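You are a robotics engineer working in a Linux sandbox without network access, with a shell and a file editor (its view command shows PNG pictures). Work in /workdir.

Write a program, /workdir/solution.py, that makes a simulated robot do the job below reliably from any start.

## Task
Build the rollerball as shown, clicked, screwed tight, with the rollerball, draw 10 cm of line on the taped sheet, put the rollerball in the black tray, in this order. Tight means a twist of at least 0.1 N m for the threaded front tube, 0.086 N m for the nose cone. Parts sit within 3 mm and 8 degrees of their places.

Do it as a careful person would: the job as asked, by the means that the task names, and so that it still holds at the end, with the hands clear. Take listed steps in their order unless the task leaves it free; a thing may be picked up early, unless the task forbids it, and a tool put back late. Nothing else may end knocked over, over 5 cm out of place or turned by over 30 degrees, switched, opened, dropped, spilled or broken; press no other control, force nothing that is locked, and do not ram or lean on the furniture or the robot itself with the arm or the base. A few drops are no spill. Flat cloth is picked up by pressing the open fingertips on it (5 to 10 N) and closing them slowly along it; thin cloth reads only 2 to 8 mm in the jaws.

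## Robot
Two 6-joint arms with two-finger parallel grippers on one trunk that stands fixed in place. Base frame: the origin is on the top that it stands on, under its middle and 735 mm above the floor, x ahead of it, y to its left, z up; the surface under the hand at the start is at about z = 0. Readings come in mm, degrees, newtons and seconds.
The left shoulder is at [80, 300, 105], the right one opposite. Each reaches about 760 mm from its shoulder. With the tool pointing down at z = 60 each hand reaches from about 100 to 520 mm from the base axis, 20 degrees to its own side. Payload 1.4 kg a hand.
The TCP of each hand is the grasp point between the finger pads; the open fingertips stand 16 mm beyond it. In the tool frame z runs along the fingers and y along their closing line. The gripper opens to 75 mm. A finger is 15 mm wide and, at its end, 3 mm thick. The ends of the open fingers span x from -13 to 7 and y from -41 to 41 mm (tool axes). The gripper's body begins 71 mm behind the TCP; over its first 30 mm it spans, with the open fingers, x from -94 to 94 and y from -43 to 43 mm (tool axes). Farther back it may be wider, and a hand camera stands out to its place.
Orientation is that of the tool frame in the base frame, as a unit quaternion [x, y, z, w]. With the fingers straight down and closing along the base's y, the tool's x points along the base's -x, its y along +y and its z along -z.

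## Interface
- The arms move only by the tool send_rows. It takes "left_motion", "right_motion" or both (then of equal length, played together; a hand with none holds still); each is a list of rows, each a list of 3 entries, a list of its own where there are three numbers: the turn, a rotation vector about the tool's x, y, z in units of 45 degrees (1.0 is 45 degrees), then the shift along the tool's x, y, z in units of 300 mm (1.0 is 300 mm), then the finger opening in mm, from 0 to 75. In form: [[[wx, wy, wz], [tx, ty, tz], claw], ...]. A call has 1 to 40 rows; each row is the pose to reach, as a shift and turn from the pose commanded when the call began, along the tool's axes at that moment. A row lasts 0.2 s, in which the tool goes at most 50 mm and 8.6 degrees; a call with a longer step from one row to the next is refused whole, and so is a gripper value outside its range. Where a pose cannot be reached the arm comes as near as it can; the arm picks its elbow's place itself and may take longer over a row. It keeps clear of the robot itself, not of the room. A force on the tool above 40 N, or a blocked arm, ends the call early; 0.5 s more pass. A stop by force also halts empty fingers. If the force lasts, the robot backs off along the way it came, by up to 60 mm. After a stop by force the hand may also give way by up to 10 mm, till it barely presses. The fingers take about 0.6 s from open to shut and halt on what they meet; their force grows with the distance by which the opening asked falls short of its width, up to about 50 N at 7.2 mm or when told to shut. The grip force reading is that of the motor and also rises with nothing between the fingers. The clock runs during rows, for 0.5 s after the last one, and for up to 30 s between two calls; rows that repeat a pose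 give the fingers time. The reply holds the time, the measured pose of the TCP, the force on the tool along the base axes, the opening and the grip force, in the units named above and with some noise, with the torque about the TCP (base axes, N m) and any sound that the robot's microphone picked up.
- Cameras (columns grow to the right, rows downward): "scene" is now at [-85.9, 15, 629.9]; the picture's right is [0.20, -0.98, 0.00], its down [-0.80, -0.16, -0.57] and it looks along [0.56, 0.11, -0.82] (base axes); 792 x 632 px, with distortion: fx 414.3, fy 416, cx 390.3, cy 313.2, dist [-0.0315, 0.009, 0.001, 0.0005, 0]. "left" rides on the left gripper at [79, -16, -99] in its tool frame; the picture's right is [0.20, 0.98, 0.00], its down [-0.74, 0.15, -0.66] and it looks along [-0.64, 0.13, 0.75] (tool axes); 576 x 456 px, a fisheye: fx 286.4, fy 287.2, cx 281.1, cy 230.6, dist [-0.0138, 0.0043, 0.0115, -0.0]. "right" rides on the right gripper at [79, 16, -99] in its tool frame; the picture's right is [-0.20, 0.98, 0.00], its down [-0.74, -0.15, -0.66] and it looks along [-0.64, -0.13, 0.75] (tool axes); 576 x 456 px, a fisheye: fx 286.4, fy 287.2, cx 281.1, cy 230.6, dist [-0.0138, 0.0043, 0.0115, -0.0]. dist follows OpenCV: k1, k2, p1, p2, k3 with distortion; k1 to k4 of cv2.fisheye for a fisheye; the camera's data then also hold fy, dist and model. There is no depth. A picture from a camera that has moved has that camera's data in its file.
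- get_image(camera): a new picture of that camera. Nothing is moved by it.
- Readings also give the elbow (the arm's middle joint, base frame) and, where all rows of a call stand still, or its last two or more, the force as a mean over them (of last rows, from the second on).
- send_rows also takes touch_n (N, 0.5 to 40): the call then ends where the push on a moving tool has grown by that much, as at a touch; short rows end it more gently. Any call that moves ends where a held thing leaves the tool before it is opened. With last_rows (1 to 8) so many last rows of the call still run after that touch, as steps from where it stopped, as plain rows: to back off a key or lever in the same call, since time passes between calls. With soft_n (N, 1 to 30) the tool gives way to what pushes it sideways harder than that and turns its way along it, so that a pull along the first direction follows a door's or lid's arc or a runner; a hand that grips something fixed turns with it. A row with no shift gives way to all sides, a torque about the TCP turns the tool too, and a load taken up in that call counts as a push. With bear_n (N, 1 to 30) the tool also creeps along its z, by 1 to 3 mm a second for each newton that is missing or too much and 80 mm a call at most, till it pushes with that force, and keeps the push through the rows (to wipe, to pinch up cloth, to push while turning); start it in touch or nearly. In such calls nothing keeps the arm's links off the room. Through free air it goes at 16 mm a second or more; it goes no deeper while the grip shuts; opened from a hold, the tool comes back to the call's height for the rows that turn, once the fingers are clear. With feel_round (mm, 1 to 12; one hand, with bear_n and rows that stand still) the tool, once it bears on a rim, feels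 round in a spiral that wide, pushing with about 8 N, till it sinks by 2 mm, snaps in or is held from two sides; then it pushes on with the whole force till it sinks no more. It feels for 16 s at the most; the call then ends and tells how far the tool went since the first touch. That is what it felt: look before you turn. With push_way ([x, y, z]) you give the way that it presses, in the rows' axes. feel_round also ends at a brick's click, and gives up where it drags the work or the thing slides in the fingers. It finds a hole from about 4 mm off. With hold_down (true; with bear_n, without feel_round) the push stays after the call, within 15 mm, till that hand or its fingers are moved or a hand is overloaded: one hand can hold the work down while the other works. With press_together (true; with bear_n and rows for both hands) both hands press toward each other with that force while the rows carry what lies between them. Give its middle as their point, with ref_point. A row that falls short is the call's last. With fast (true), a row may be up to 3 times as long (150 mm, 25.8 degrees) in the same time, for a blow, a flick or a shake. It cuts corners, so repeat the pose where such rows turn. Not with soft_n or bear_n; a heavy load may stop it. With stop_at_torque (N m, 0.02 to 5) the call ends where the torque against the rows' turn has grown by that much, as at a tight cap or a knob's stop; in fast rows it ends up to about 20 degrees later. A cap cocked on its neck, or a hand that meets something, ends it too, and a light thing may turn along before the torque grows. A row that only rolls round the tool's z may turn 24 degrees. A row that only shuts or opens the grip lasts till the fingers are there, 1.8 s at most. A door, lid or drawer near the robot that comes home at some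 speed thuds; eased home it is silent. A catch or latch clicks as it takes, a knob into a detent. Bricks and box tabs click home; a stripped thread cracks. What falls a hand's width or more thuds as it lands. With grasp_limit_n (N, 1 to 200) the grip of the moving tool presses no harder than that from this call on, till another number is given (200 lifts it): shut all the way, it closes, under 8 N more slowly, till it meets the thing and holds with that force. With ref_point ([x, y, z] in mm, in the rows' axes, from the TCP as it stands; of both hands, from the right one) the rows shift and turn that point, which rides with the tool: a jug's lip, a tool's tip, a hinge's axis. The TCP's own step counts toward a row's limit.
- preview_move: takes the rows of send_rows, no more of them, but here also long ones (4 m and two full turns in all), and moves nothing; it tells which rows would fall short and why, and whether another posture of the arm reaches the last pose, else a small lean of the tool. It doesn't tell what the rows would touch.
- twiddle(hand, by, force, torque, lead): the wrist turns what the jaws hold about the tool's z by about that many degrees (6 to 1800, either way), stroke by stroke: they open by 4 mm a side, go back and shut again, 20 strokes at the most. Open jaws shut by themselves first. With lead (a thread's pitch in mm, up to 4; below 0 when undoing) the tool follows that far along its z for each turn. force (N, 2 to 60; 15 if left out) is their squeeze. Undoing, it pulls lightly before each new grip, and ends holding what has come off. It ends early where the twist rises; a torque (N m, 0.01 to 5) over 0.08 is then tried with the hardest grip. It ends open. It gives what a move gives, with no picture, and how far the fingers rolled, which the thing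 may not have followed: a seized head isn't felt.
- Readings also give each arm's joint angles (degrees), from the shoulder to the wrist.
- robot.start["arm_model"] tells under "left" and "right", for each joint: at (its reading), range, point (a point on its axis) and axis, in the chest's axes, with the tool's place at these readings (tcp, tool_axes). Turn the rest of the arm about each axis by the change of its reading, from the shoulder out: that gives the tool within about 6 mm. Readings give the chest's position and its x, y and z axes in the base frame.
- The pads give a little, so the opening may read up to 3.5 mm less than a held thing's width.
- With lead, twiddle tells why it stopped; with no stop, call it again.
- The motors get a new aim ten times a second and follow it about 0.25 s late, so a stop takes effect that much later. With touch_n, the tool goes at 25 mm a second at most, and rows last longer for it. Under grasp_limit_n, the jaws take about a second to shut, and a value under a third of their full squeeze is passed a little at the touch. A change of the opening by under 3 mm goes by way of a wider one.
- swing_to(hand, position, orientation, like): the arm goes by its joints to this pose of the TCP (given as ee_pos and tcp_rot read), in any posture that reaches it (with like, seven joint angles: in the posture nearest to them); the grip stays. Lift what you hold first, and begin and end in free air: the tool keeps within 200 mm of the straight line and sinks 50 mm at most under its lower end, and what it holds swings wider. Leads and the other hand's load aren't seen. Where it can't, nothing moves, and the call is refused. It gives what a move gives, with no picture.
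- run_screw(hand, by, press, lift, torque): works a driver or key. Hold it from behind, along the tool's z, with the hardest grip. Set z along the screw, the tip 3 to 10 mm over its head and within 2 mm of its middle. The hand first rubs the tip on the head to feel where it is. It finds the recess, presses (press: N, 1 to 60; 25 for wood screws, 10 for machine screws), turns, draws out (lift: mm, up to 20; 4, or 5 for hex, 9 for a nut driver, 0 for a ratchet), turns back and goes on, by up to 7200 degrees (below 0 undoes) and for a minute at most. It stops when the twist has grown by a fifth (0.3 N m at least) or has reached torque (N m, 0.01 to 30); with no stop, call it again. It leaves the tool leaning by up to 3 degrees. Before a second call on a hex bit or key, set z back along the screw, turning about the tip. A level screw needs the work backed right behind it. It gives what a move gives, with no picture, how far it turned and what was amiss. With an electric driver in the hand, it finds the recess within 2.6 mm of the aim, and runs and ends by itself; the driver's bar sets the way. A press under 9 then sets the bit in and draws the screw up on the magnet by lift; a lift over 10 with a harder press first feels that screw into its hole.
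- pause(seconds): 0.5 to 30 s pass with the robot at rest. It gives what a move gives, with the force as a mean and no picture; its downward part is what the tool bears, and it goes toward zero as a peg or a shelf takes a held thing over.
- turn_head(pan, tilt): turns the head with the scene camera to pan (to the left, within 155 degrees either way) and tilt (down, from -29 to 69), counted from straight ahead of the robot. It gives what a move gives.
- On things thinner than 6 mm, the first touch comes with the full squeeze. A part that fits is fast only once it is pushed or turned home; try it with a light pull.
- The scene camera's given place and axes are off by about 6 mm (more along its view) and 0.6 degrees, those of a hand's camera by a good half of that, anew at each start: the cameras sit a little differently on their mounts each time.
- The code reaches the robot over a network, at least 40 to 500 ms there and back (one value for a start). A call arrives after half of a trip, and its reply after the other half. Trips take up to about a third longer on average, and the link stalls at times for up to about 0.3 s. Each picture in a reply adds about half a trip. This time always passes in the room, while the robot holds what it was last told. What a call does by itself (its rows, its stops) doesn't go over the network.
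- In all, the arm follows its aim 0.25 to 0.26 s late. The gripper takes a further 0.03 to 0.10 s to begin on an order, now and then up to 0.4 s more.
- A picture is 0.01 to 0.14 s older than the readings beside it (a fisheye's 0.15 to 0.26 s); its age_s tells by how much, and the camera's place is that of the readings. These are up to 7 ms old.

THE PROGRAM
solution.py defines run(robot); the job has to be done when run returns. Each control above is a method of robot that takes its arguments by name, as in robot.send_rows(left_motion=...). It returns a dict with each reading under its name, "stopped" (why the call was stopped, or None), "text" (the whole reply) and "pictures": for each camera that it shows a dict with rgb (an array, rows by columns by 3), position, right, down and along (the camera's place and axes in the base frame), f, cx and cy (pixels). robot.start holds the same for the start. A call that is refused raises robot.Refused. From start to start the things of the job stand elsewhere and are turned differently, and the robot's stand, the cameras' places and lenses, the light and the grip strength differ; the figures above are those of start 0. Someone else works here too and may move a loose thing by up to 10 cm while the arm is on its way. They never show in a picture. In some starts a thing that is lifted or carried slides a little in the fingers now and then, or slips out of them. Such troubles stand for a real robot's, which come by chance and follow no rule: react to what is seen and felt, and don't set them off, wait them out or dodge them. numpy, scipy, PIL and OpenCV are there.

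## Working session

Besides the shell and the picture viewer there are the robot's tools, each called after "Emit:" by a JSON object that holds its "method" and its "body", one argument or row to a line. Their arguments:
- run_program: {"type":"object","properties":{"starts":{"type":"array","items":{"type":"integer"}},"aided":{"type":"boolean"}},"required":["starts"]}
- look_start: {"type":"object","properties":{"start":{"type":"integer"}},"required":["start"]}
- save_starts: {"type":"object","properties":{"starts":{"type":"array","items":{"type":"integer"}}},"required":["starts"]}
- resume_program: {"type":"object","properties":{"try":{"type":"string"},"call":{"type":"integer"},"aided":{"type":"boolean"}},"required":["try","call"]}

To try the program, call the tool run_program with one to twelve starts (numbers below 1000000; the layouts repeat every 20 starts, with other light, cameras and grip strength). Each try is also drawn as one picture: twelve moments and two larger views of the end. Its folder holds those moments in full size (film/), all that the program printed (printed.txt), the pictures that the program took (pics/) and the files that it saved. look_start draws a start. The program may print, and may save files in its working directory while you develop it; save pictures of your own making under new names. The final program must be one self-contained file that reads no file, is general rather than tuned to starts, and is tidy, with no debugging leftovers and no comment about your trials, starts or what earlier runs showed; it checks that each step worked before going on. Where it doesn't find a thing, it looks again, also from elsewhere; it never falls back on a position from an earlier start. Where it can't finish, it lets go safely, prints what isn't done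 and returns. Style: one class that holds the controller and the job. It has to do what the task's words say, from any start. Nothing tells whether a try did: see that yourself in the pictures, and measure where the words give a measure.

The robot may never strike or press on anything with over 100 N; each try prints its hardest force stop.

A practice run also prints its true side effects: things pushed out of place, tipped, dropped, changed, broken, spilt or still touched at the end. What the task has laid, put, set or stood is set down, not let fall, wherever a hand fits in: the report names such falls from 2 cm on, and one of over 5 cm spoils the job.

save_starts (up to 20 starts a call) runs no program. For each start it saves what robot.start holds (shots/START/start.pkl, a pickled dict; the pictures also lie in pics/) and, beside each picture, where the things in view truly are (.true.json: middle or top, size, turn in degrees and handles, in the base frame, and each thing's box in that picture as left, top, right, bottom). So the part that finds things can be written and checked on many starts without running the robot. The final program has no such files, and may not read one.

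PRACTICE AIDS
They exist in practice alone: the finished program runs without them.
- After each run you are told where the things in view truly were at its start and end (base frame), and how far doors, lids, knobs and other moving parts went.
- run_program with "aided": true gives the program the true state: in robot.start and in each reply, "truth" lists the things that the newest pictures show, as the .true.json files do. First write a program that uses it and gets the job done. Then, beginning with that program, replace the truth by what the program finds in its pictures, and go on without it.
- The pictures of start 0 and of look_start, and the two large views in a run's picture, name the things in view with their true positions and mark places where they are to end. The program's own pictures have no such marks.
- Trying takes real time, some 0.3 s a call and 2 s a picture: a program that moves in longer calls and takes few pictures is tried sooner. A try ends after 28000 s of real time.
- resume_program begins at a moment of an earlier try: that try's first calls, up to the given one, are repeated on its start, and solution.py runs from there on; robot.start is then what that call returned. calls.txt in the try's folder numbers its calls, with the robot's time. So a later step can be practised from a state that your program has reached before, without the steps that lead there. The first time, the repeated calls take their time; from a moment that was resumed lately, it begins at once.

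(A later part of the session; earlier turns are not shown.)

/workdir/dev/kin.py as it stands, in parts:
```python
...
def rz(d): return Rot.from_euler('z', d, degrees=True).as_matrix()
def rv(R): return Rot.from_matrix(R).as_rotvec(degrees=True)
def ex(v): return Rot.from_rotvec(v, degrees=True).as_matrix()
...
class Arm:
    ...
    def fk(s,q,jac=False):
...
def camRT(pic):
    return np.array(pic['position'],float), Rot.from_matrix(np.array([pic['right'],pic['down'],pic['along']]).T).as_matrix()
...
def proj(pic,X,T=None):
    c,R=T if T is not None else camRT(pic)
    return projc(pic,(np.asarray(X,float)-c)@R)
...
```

View /workdir/v/a.png

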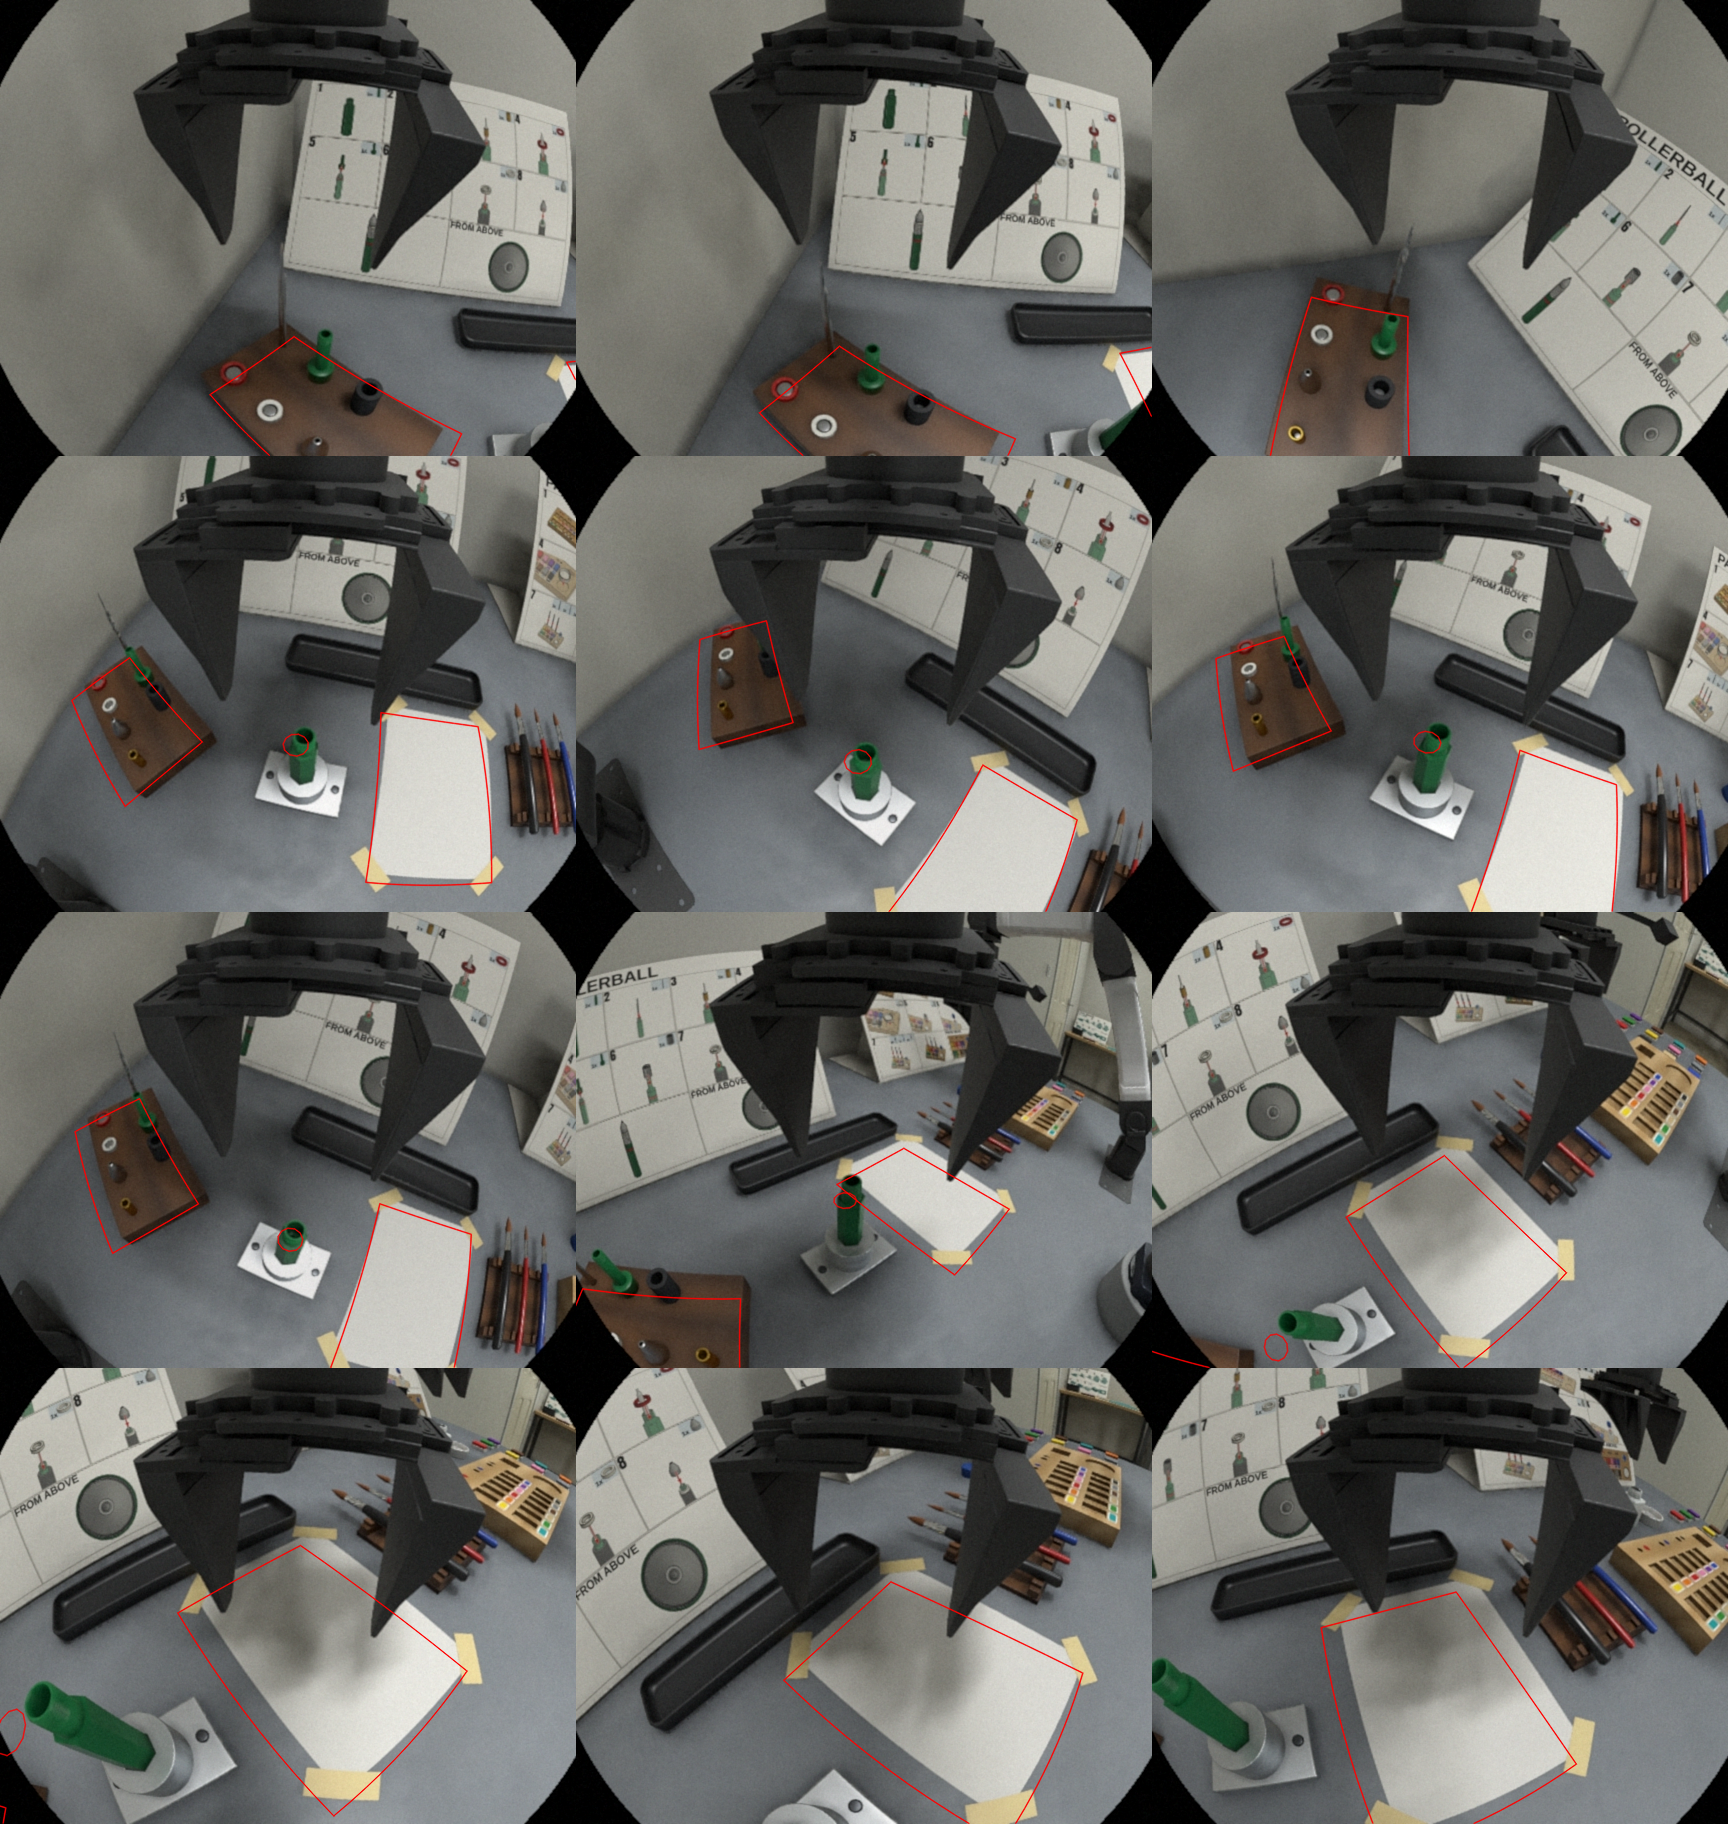

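```bash
cd /workdir/dev; cat > pnp.py <<'EOF'
from kin import *
def sample(img,uv):
    return cv2.remap(img,uv[...,0].astype(np.float32),uv[...,1].astype(np.float32),cv2.INTER_LINEAR,borderMode=cv2.BORDER_REPLICATE)
def edge_search(feat,valid,uv,n,rng):
    # feature falls along n (outward)
    s=np.arange(-rng-1,rng+1.01,0.5)
    t=np.stack([-n[:,1],n[:,0]],1)
    P=uv[:,None]+n[:,None]*s[None,:,None]
    v=sum(sample(feat,P+t[:,None]*k) for k in (-1.5,0,1.5))/3
    ok=sample(valid,P)>0.99
    g=v[:,:-4]-v[:,4:]; ss=s[2:-2]
    g=np.where(ok[:,:-4]&ok[:,4:],g,0)
    k=np.clip(np.argmax(g*np.exp(-0.3*(ss/rng)**2),1),2,len(ss)-3); i=np.arange(len(uv))
    a,b,c=g[i,k-2],g[i,k],g[i,k+2]
    d=ss[k]+np.clip(0.5*(a-c)/np.minimum(a-2*b+c,-1e-6),-1,1)
    good=(a>0)&(c>0)
    return d,np.where(good,b,0)
def sheet_edges(C):
    X=[];N=[];mid=C.mean(0)
    for i in range(4):
        a,b=C[i],C[(i+1)%4]; L=np.linalg.norm(b-a); d=(b-a)/L
        for s in np.arange(22,L-21,4): X.append(a+d*s); N.append(d)
    return np.array(X),np.array(N),mid
def box_edges(ctr,yaw,size,z0,z1,cam,step=4):
    R=rz(yaw); X=[];N=[]
    cs=np.array([[1,1],[-1,1],[-1,-1],[1,-1]])*np.array(size)/2
    cs=np.c_[cs,np.zeros(4)]@R.T+[*ctr[:2],0]
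    for i in range(4):
        a,b=cs[i],cs[(i+1)%4]; L=np.linalg.norm(b-a); d=(b-a)/L; out=np.cross(d,[0,0,1])
        z=z0 if (cam-a)@out>0 else z1
        for s in np.arange(4,L-3,step): X.append(a+d*s+[0,0,z]); N.append(d)
    return np.array(X),np.array(N),np.array([*ctr[:2],(z0+z1)/2])
def feats(pic):
    im=pic['rgb'].astype(np.float32); g=im.mean(2)
    H,W=g.shape; yy,xx=np.mgrid[:H,:W]
    valid=(np.hypot(xx-pic['cx'],yy-pic['cy'])<300)&(xx>2)&(yy>2)&(xx<W-3)&(yy<H-3)
    fm=np.zeros((H,W),np.uint8)
    cv2.fillPoly(fm,[np.array([[200,182],[85,305],[100,456],[450,456],[450,360],[358,205],[340,215],[335,345],[180,360]])],1)
    valid&=fm==0
    return dict(white=g/100,brown=cv2.GaussianBlur((im[...,0]-im[...,2])/60,(0,0),0.7),valid=valid.astype(np.float32))
def measure(pic,F,T,models,rng):
    out=[]
    for (X,D,mid),f,thr in models:
        uv=proj(pic,X,T); t=proj(pic,X+D*0.5,T)-uv; t/=np.linalg.norm(t,axis=1)[:,None]
        n=np.stack([t[:,1],-t[:,0]],1); n*=np.sign(((uv-proj(pic,X+0.02*(mid-X),T))*n).sum(1))[:,None]
        d,s=edge_search(F[f],F['valid'],uv,n,rng)
        ok=s>thr
        out.append((X[ok],(uv+n*d[:,None])[ok],n[ok]))
    return out
def refine(pic,T,meas,scale,prior=1e-3):
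    X,U,N=[np.vstack(a) for a in zip(*meas)]
    def f(x): return np.r_[((proj(pic,X,(T[0]+x[:3],ex(x[3:])@T[1]))-U)*N).sum(1),x*prior]
    r=least_squares(f,np.zeros(6),loss='cauchy',f_scale=scale)
    return (T[0]+r.x[:3],ex(r.x[3:])@T[1]),r.fun[:-6],r.jac
EOF
cat > t3.py <<'EOF'
from pnp import *
import sys
L=pickle.load(open(f'../runs/{sys.argv[1]}/log.pkl','rb'))
Tr={t['name']:t for t in L[0]['rep']['truth']}
arm=Arm(L[0]['rep']); res=[];ims=[]
for e in L:
    if e['what']=='img':
        pic=e['rep']['pictures']['left']; F=feats(pic); T0=T=camRT(pic); b=Tr['pen parts board']
        for rng,sc,pr in ((25,6,.5),(20,3,.2),(12,2,.1),(6,1,.02),(3,.4,.01),(3,.3,.01)):
            models=[(sheet_edges(np.array(Tr['taped sheet']['corners'])),'white',0.15),(box_edges(b['centre'],b['yaw'],(170,95),0,26,T[0]),'brown',0.12)]
            m=measure(pic,F,T,models,rng)
            T,r,Jm=refine(pic,T,m,sc,pr)
        q=np.array(e['state']['left_joint angles'])[J]
        p,R,Jk,_,_=arm.fk(q,True)
        dR=T[1]@T0[1].T; dp=T[0]+dR@(p-T0[0])-p
        dq=np.degrees(np.linalg.solve(Jk,np.r_[dp,np.radians(rv(dR))]))
        print(len(res),len(m[0][0]),len(m[1][0]),'%.2f'%np.median(np.abs(r)),'q',q.round(),'dp',dp.round(1),'dR',rv(dR),'dq',dq)
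        res.append(dict(q=q,T0=T0,T=T,m=m,pic={k:v for k,v in pic.items() if k!='rgb'}))
pickle.dump(res,open(sys.argv[1]+'.pkl','wb'))
EOF
python3 t3.py 003_start0; python3 t3.py 003_start5
```

```text
0 0 73 0.08 q [-14. -15. 108.  62.  91. -12.] dp [-15.7  -9.5   5.7] dR [-2.68  1.06  1.89] dq [-0.14 -1.87 -0.47  4.08 -1.42  2.55]
1 51 95 0.17 q [-10. -12. 104.  70.  92. -32.] dp [-14.1   1.7  11.8] dR [-1.34  1.23  2.26] dq [-1.66 -0.8  -2.46  4.73 -0.88  0.9 ]
2 13 71 0.08 q [-10.  -8. 102.  65.  91. -14.] dp [-10.1  -6.2   0.3] dR [-1.94  1.53  2.32] dq [ 0.09 -0.49 -0.11  2.49 -0.67  2.85]
3 51 97 0.14 q [ -6.  -6.  98.  76.  91. -15.] dp [-7.6 -2.   5.2] dR [-1.74  2.15  2.32] dq [-0.82  0.83 -2.09  3.61 -1.17  1.78]
4 0 97 0.07 q [-16. -13. 106.  62.  87.  31.] dp [ -4.4 -10.7  -1.4] dR [-2.75  1.27  1.71] dq [ 0.82 -0.06  0.16  1.72 -1.06  3.25]
5 110 123 0.16 q [29.  4. 95. 81. 90. 29.] dp [-8.2  1.4  0.5] dR [0.26 1.65 2.59] dq [-0.13 -0.49  0.7   1.36 -0.57  2.46]
6 109 123 0.18 q [29.  4. 95. 81. 90. 29.] dp [-8.7  0.5  0.7] dR [0.28 1.55 2.39] dq [ 0.14 -0.56  0.72  1.33 -0.51  2.53]
7 110 124 0.17 q [29.  4. 95. 81. 90. 29.] dp [-8.1  1.4  0.7] dR [0.27 1.6  2.58] dq [-0.11 -0.52  0.66  1.39 -0.53  2.47]
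8 108 123 0.18 q [29.  4. 95. 81. 90. 29.] dp [-8.9  0.7  0.6] dR [0.31 1.61 2.44] dq [ 0.11 -0.56  0.75  1.37 -0.52  2.54]
9 109 123 0.16 q [29.  4. 94. 81. 90. 29.] dp [-8.4  0.7  0.8] dR [0.31 1.77 2.36] dq [ 0.04 -0.34  0.5   1.54 -0.57  2.4 ]
10 110 123 0.18 q [29.  4. 94. 82. 90. 29.] dp [-8.5  1.2  0.8] dR [0.24 1.59 2.55] dq [-0.06 -0.58  0.72  1.37 -0.57  2.49]
11 110 123 0.18 q [29.  4. 95. 81. 90. 30.] dp [-8.7  0.7  0.6] dR [0.3  1.76 2.39] dq [ 0.06 -0.38  0.58  1.51 -0.59  2.45]
12 109 124 0.18 q [29.  4. 95. 81. 90. 28.] dp [-8.2  1.6  0.5] dR [0.25 1.6  2.61] dq [-0.16 -0.57  0.76  1.32 -0.54  2.46]
13 109 123 0.18 q [28.  4. 94. 82. 89. 28.] dp [-8.2  1.3  0.9] dR [0.24 1.66 2.59] dq [-0.14 -0.5   0.64  1.42 -0.6   2.44]
14 109 124 0.18 q [29.  4. 95. 81. 90. 29.] dp [-8.7  0.3  0.5] dR [0.31 1.6  2.35] dq [ 0.19 -0.49  0.67  1.37 -0.49  2.54]
15 110 124 0.19 q [29.  4. 95. 81. 90. 29.] dp [-8.2  1.6  0.9] dR [0.27 1.61 2.62] dq [-0.16 -0.54  0.64  1.44 -0.53  2.46]
16 108 123 0.18 q [29.  4. 94. 82. 90. 29.] dp [-8.6  0.4  0.7] dR [0.33 1.6  2.33] dq [ 0.16 -0.46  0.63  1.4  -0.5   2.49]
17 76 74 0.06 q [24.  1. 99. 77. 90. 49.] dp [-9.8 -1.7  0.2] dR [-0.12  1.43  2.27] dq [ 0.55 -0.95  1.09  1.11 -0.55  2.85]
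18 106 75 0.10 q [ 22. -12. 108.  74.  81.  40.] dp [-9.  -1.3 -0.6] dR [-0.28  2.18  2.09] dq [ 0.35 -0.58  0.79  1.29 -0.6   2.62]
19 87 123 0.14 q [ 28.  -8. 109.  66.  90.  38.] dp [-8.   1.5 -1.8] dR [-0.08  2.43  2.12] dq [-0.23  0.01  0.38  1.71 -0.76  2.11]
20 110 121 0.15 q [ 22. -10. 107.  73.  83.  24.] dp [-9.3 -0.1 -0.6] dR [-0.18  2.05  2.12] dq [ 0.09 -0.6   0.79  1.37 -0.54  2.35]
21 90 122 0.11 q [21.  4. 93. 81. 84. 30.] dp [-7.1 -1.1  2.1] dR [-0.09  2.19  2.42] dq [-0.05  0.06 -0.2   1.91 -0.74  2.43]
22 104 114 0.18 q [ 30. -17. 109.  71.  86.   0.] dp [-9.9  5.5 -2.7] dR [0.03 2.45 2.5 ] dq [-0.85 -0.7   0.93  1.78 -0.65  1.93]
23 102 41 0.06 q [ 36. -17. 110.  70.  86. -18.] dp [-6.7  9.  -4.1] dR [0.35 2.49 2.08] dq [-1.75 -0.41  0.95  1.63 -1.04  0.67]
24 89 121 0.14 q [33.  3. 92. 83. 97.  6.] dp [-9.3  3.4 -0.5] dR [0.26 1.8  2.35] dq [-0.3  -0.43  0.75  1.58 -0.66  2.1 ]
25 80 89 0.10 q [ 28. -12. 112.  66.  94.  45.] dp [-10.8  -0.5  -3.5] dR [-0.17  1.67  1.86] dq [ 0.73 -0.88  1.4   1.06 -0.32  2.75]
26 99 43 0.07 q [ 37.  -6. 106.  65.  97. -20.] dp [-7.4  8.9 -3.5] dR [0.16 2.35 1.8 ] dq [-1.39 -0.39  0.8   1.66 -1.13  0.74]
27 110 7 0.08 q [50. 29. 62. 88. 91. -0.] dp [-6.2 11.8 -2.8] dR [1.15 1.04 2.35] dq [-0.69 -2.05  4.01 -0.4  -0.04  1.66]
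28 96 0 0.04 q [50. 24. 90. 64. 93. -0.] dp [-3.  12.5 -0.7] dR [2.25 2.38 2.3 ] dq [-1.28  0.66 -0.35  2.98 -0.36  1.04]
29 97 0 0.06 q [47. 31. 81. 67. 84.  6.] dp [-3.4  9.8  0.7] dR [3.1  2.25 2.13] dq [-0.63  1.31 -1.6   3.93  0.48  1.5 ]
30 88 0 0.04 q [49. 27. 74. 71. 96. 12.] dp [-2.8 12.7 -4.8] dR [1.01 2.65 2.13] dq [-1.57 -0.14  1.36  1.35 -1.24  0.73]
31 102 0 0.07 q [ 50.  25.  85.  65.  98. -11.] dp [-3.1 14.1 -2.4] dR [1.68 2.31 2.23] dq [-1.44  0.12  0.5   2.28 -0.61  0.86]
32 88 32 0.10 q [48. 30. 82. 68. 94. 47.] dp [-5.1  8.7 -1.7] dR [0.76 1.9  2.18] dq [-0.83 -0.54  1.51  0.96 -0.88  1.36]
33 101 0 0.05 q [50. 22. 87. 63. 91. 14.] dp [-4.3  9.4 -2.4] dR [3.47 2.48 2.12] dq [-0.36  1.85 -1.91  4.34  0.61  1.7 ]
34 93 0 0.06 q [41. 30. 77. 69. 84.  2.] dp [-3.9 10.3  0.5] dR [2.15 2.59 2.32] dq [-0.95  0.86 -1.06  3.42  0.01  1.38]
35 106 36 0.50 q [51. 30. 77. 72. 97. 28.] dp [-4.7 12.1 -2.5] dR [0.36 1.89 1.35] dq [-1.18 -1.45  2.97 -0.04 -1.25  0.19]
0 18 73 0.10 q [-13. -22. 114.  64.  91. -12.] dp [ 2.2 -3.7 -1.8] dR [-0.68  3.1  -1.33] dq [ 1.02  3.11 -2.18  2.24 -0.09 -0.3 ]
1 67 87 0.16 q [ -8. -19. 109.  72.  92. -30.] dp [-3.7 -4.5 -0.2] dR [-0.45  2.37 -0.53] dq [ 1.    1.25 -1.12  2.3   0.04  0.48]
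2 33 67 0.07 q [ -8. -16. 108.  67.  92. -13.] dp [ 2.4 -2.  -1.1] dR [-0.5   3.25 -1.24] dq [ 0.43  3.38 -2.76  2.65 -0.36 -0.73]
3 70 113 0.20 q [ -4. -14. 105.  77.  91. -15.] dp [-2.8 -2.7  1.4] dR [-0.12  2.22 -0.69] dq [ 0.69  1.41 -1.45  2.26  0.02 -0.01]
4 0 86 0.09 q [-15. -20. 112.  65.  87.  30.] dp [ 0.7 -2.5 -2.3] dR [-0.37  3.12 -0.95] dq [ 0.95  2.88 -2.11  2.35  0.43 -0.2 ]
5 110 110 0.20 q [29.  5. 94. 82. 90. 28.] dp [2.4 4.1 1.3] dR [ 2.15  1.31 -0.45] dq [-0.17  2.07 -2.28  2.39  1.25 -0.61]
6 110 115 0.21 q [29.  4. 95. 81. 90. 29.] dp [1.4 3.3 1.5] dR [ 2.16  1.21 -0.67] dq [ 0.14  1.92 -2.2   2.38  1.31 -0.54]
7 110 113 0.17 q [29.  4. 95. 81. 90. 29.] dp [2.1 4.  1.2] dR [ 2.11  1.2  -0.54] dq [-0.09  1.92 -2.13  2.27  1.27 -0.63]
8 110 112 0.24 q [29.  4. 95. 81. 90. 29.] dp [1.5 3.6 1.3] dR [ 2.16  1.27 -0.54] dq [ 0.03  1.93 -2.15  2.37  1.28 -0.51]
9 110 114 0.18 q [29.  4. 94. 82. 90. 29.] dp [1.9 3.8 1.2] dR [ 2.15  1.29 -0.59] dq [-0.04  2.   -2.19  2.36  1.26 -0.62]
10 110 113 0.18 q [29.  4. 95. 81. 90. 29.] dp [1.6 3.7 1.3] dR [ 2.16  1.27 -0.61] dq [ 0.02  1.96 -2.17  2.37  1.28 -0.59]
11 110 114 0.20 q [29.  4. 94. 82. 91. 29.] dp [1.5 3.5 1. ] dR [ 2.2   1.28 -0.66] dq [ 0.08  1.96 -2.1   2.32  1.31 -0.57]
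12 110 114 0.21 q [29.  4. 95. 81. 90. 28.] dp [2.3 4.1 1.3] dR [ 2.09  1.21 -0.43] dq [-0.16  1.97 -2.2   2.31  1.24 -0.6 ]
13 110 113 0.20 q [29.  4. 94. 82. 90. 29.] dp [2.1 3.9 1.3] dR [ 2.1   1.26 -0.53] dq [-0.09  1.99 -2.21  2.34  1.25 -0.61]
14 110 114 0.22 q [29.  4. 95. 81. 90. 29.] dp [1.6 3.3 1.3] dR [ 2.19  1.18 -0.71] dq [ 0.13  1.96 -2.2   2.34  1.34 -0.58]
15 110 115 0.21 q [29.  4. 95. 81. 90. 29.] dp [2.2 4.5 1.1] dR [ 2.13  1.21 -0.42] dq [-0.2   1.91 -2.09  2.26  1.28 -0.62]
16 110 114 0.18 q [29.  4. 94. 81. 90. 28.] dp [1.6 3.2 1.2] dR [ 2.15  1.3  -0.74] dq [ 0.11  2.02 -2.22  2.38  1.26 -0.63]
17 75 104 0.14 q [24.  1. 99. 77. 90. 49.] dp [-0.1  4.5  0.3] dR [ 2.17  1.4  -1.02] dq [ 0.07  1.71 -1.87  2.33  1.35 -1.03]
18 101 77 0.19 q [ 21. -12. 108.  74.  80.  39.] dp [-3.8  3.4 -2.4] dR [ 2.09  0.78 -0.23] dq [ 0.75  0.3  -0.1   1.25  1.73  0.22]
19 86 82 0.22 q [ 28.  -9. 109.  66.  90.  38.] dp [-3.1  5.5 -1.8] dR [ 2.44  0.64 -0.18] dq [ 0.47  0.42 -0.3   1.59  1.87 -0.14]
20 110 84 0.21 q [ 22.  -9. 107.  73.  83.  24.] dp [-1.8  3.6 -0.5] dR [ 1.95  1.28 -0.09] dq [ 0.3   1.11 -0.99  1.79  1.35 -0.01]
21 89 115 0.11 q [21.  3. 93. 80. 84. 30.] dp [3.  3.3 0.9] dR [ 1.83  1.85 -0.89] dq [-0.13  2.71 -3.01  2.79  0.98 -1.09]
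22 98 77 0.50 q [ 29. -17. 109.  71.  86.  -0.] dp [-2.6 -5.9  8.4] dR [5.01 2.22 1.32] dq [ 4.44  4.41 -5.64  5.25  4.84  4.56]
23 103 40 0.12 q [ 36. -16. 110.  70.  86. -18.] dp [3.8 4.5 0.3] dR [ 2.6   2.01 -0.89] dq [-0.87  3.08 -2.61  2.83  0.36 -1.95]
24 86 86 0.09 q [33.  3. 92. 83. 96.  6.] dp [5.  1.6 2. ] dR [ 2.21  2.24 -1.35] dq [-0.26  3.45 -3.64  3.08  0.58 -1.66]
25 79 81 0.14 q [ 29. -12. 112.  66.  94.  45.] dp [-8.2  5.  -3.2] dR [ 2.68 -0.58 -0.53] dq [ 1.78 -1.36  1.48  0.69  2.85  0.59]
26 96 23 0.05 q [ 37.  -6. 106.  65.  97. -20.] dp [3.9 3.7 0.2] dR [ 2.68  2.13 -1.03] dq [-0.62  3.01 -2.85  2.92  0.41 -1.83]
27 110 0 0.08 q [50. 29. 62. 86. 91. -1.] dp [9.1 1.3 0. ] dR [ 4.27  1.12 -1.07] dq [-0.21  5.97 -8.52  6.51  1.85 -1.36]
28 93 0 0.06 q [50. 23. 91. 66. 93. -0.] dp [9.8 6.6 1.4] dR [ 3.76  1.63 -1.04] dq [-1.18  3.89 -5.12  5.06  1.12 -2.23]
29 90 0 0.06 q [47. 32. 81. 67. 84.  7.] dp [9.2 5.1 0.5] dR [ 4.3   1.34 -1.32] dq [-0.51  4.77 -7.03  6.51  1.95 -1.85]
30 81 0 0.02 q [49. 27. 75. 71. 96. 12.] dp [10.   8.9 -2.7] dR [ 2.93  1.79 -1.13] dq [-1.6   3.39 -4.22  3.94  0.21 -2.8 ]
31 103 0 0.07 q [ 50.  25.  84.  65.  99. -12.] dp [7.7 5.9 0.3] dR [ 3.74  1.85 -1.17] dq [-0.91  3.78 -5.05  5.    0.79 -2.19]
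32 80 21 0.11 q [48. 30. 83. 68. 94. 48.] dp [ 8.7 11.2 -0.8] dR [ 2.43  1.23 -1.26] dq [-1.6   2.12 -2.81  3.12  0.71 -2.87]
33 98 0 0.08 q [50. 22. 87. 63. 91. 14.] dp [ 9.   7.7 -1.6] dR [ 4.43  1.29 -0.98] dq [-0.89  4.08 -5.27  5.36  1.58 -2.13]
34 86 0 0.06 q [41. 30. 77. 69. 84.  2.] dp [8.1 5.5 1.1] dR [ 3.85  1.73 -1.01] dq [-0.53  4.66 -7.08  6.44  1.63 -1.69]
35 89 6 0.10 q [51. 30. 78. 72. 97. 28.] dp [ 8.3  9.2 -0.6] dR [ 2.62  0.8  -1.56] dq [-1.17  2.04 -2.63  2.8   0.97 -2.77]
```

```bash
cd /workdir/dev; cat > t4.py <<'EOF'
from pnp import *
import sys
def load(name):
    L=pickle.load(open(f'../runs/{name}/log.pkl','rb'))
    Tr={t['name']:t for t in L[0]['rep']['truth']}
    return Tr,Arm(L[0]['rep']),pickle.load(open(name+'.pkl','rb'))
name=sys.argv[1]
Tr,arm,res=load(name)
if name.endswith('5'): res=[r for i,r in enumerate(res) if i!=22]
else: res=res[:35]
S=np.array(Tr['taped sheet']['centre'],float); b=Tr['pen parts board']; Bc=np.array([*b['centre'][:2],0.]); Rb=rz(b['yaw'])
for r in res:
    r['fk']=arm.fk(r['q'],True)
names=dict(sheet=3,board=6,intr=4,k=2,bias=2,dq=6,mount=6,grav=3,free=6*len(res))
def unpack(x,use):
    o={};i=0
    for k,n in names.items():
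        if k in use: o[k]=x[i:i+n]; i+=n
        else: o[k]=np.zeros(n)
    return o
def pose(r,o,i):
    p,R,Jk,A,P=r['fk']; q=r['q']
    dq=o['dq'].copy()
    com=p-R[:,2]*110
    for j,jj in enumerate((1,2,3)):
        dq[jj]+=o['grav'][j]*(np.cross(com-P[jj],[0,0,-1])@A[jj])/100
    p1,R1=arm.fk(q+dq); dR=R1@R.T
    c,Rc=r['T0']; c=p1+dR@(c-p); Rc=dR@Rc
    c=c+Rc@o['mount'][:3]; Rc=Rc@ex(o['mount'][3:])
    f=o['free'][6*i:6*i+6]
    return c+f[:3],ex(f[3:])@Rc
def resid(x,use,split=False):
    o=unpack(x,use); out=[]
    for i,r in enumerate(res):
        pic=dict(r['pic']); pic['f']*=1+o['intr'][0]/100; pic['fy']*=1+o['intr'][1]/100; pic['cx']+=o['intr'][2]; pic['cy']+=o['intr'][3]
        pic['dist']=pic['dist']+np.r_[o['k']/100,0,0]
        T=pose(r,o,i)
        (X1,U1,N1),(X2,U2,N2)=r['m']
        X1=S+(X1-S)*[1+o['sheet'][0]/176,1+o['sheet'][1]/124,0]+[0,0,o['sheet'][2]]
        bo=o['board']; Y=(X2-Bc)@Rb*[1+bo[0]/170,1+bo[1]/95,1+bo[2]/26]; X2=Y@rz(b['yaw']+bo[5]).T+Bc+[bo[3],bo[4],0]
        out.append(np.r_[((proj(pic,X1,T)-U1)*N1).sum(1)+o['bias'][0],((proj(pic,X2,T)-U2)*N2).sum(1)+o['bias'][1]])
    if split: return out,o
    return np.r_[np.concatenate(out),x*0.02]
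for use in (['dq'],['dq','mount'],['dq','mount','sheet','board'],['dq','mount','sheet','board','bias'],['dq','mount','sheet','board','bias','intr'],['dq','mount','sheet','board','bias','intr','k','grav']):
    n=sum(names[k] for k in use)
    r=least_squares(resid,np.zeros(n),args=(use,),max_nfev=6)
    r=least_squares(resid,r.x,args=(use,),loss='cauchy',f_scale=0.5,max_nfev=12)
    out,o=resid(r.x,use,True)
    print(use,'med %.3f'%np.median(np.abs(np.concatenate(out))))
    print('   ',{k:o[k].round(2).tolist() for k in use})
print(np.array([np.median(np.abs(a)) for a in out]))
EOF
time python3 t4.py 003_start0; python3 t4.py 003_start5
```

```text
['dq'] med 0.752
    {'dq': [-0.5, 0.68, -0.51, 2.2, -0.99, 2.02]}
['dq', 'mount'] med 0.570
    {'dq': [-2.27, 1.7, -0.13, 0.93, -1.94, -11.98], 'mount': [-30.9, -4.91, -9.19, -1.08, 8.5, -8.71]}
['dq', 'mount', 'sheet', 'board'] med 0.449
    {'dq': [-1.96, -0.28, 1.19, 0.57, -1.46, -14.57], 'mount': [-33.79, -0.73, -10.46, -0.22, 10.17, -12.19], 'sheet': [3.57, 3.51, 3.08], 'board': [3.15, 1.32, -3.47, -5.49, 5.95, 0.7]}
['dq', 'mount', 'sheet', 'board', 'bias'] med 0.433
    {'dq': [-1.96, -0.24, 0.75, 0.96, -1.52, -8.32], 'mount': [-18.35, -1.44, -11.56, -0.08, 5.96, -7.47], 'sheet': [3.81, 4.04, 5.2], 'board': [6.6, 6.04, 0.66, -5.29, 5.94, 0.68], 'bias': [-0.19, -2.53]}
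['dq', 'mount', 'sheet', 'board', 'bias', 'intr'] med 0.379
    {'dq': [-1.67, -0.14, 1.46, 0.36, -0.86, -17.86], 'mount': [-39.22, -2.03, 4.13, -0.78, 12.13, -15.36], 'sheet': [-0.79, -0.6, -0.55], 'board': [-4.23, -5.09, -1.91, -8.46, 5.87, 1.97], 'bias': [2.56, 2.76], 'intr': [-4.76, -5.3, -1.54, 0.06]}
['dq', 'mount', 'sheet', 'board', 'bias', 'intr', 'k', 'grav'] med 0.377
    {'dq': [-1.68, -0.82, 2.82, 0.68, -0.82, -10.74], 'mount': [-24.18, -6.21, 3.62, -0.92, 7.35, -10.07], 'sheet': [0.36, 0.38, -1.54], 'board': [-3.7, -5.7, -4.43, -9.37, 6.04, 2.11], 'bias': [2.31, 3.17], 'intr': [-4.81, -5.08, -2.1, 0.64], 'k': [1.1, -1.42], 'grav': [0.05, -0.51, 0.96]}
[1.5  1.66 0.61 0.98 0.48 0.35 0.3  0.3  0.13 0.17 0.22 0.29 0.32 0.32 0.4  0.47 0.39 0.51 0.48 0.37 0.27 0.49 0.49 0.4  0.2  0.42 0.35 0.64 0.43 2.05 0.59 0.56 1.22 0.72 1.22]
['dq'] med 1.116
    {'dq': [-0.84, 2.1, -2.26, 2.49, 0.67, -1.52]}
['dq', 'mount'] med 0.764
    {'dq': [-3.03, 1.1, -0.06, 1.08, -1.79, 0.47], 'mount': [-1.77, -0.87, -3.07, -1.61, -0.89, 4.66]}
['dq', 'mount', 'sheet', 'board'] med 0.436
    {'dq': [-1.18, -0.74, 1.71, 0.31, 0.88, -7.38], 'mount': [-12.73, 8.38, -5.79, 0.56, 3.48, -4.48], 'sheet': [5.01, 4.65, 0.18], 'board': [12.62, 4.52, -13.03, -1.84, 11.91, 0.65]}
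['dq', 'mount', 'sheet', 'board', 'bias'] med 0.472
    {'dq': [-1.44, -0.81, 1.9, 0.19, 0.58, -9.69], 'mount': [-15.86, 9.49, -5.49, 0.62, 4.65, -6.0], 'sheet': [7.6, 7.95, 0.87], 'board': [15.0, 7.25, -13.11, -1.66, 11.98, 0.64], 'bias': [-1.11, -1.36]}
['dq', 'mount', 'sheet', 'board', 'bias', 'intr'] med 0.405
    {'dq': [-1.19, -1.14, 2.07, 0.21, 0.98, -4.29], 'mount': [-3.09, 7.1, 10.28, 2.02, 1.14, -2.73], 'sheet': [0.9, 1.0, 1.9], 'board': [7.06, -0.79, -9.16, -4.26, 12.35, 1.21], 'bias': [3.31, 2.02], 'intr': [-5.27, -6.69, 0.06, -9.58]}
['dq', 'mount', 'sheet', 'board', 'bias', 'intr', 'k', 'grav'] med 0.391
    {'dq': [-1.32, 3.82, -1.88, 1.78, 0.68, -8.98], 'mount': [-14.28, -3.16, 7.57, 0.14, 3.41, -6.06], 'sheet': [1.31, 0.81, -4.64], 'board': [6.62, -3.95, -10.46, -3.98, 10.06, 0.86], 'bias': [2.2, 2.8], 'intr': [-4.49, -5.09, -4.7, -8.16], 'k': [0.89, -1.06], 'grav': [-0.78, 0.47, -0.2]}
[0.94 0.44 1.48 0.75 1.01 0.53 0.26 0.28 0.2  0.24 0.14 0.24 0.19 0.22 0.27 0.6  0.26 0.47 0.92 0.67 0.33 0.88 0.57 0.45 0.57 0.59 0.56 1.28 0.74 1.58 0.51 0.9  2.76 0.43 0.4 ]
real	0m18.122s
user	0m26.379s
sys	0m0.091s
```

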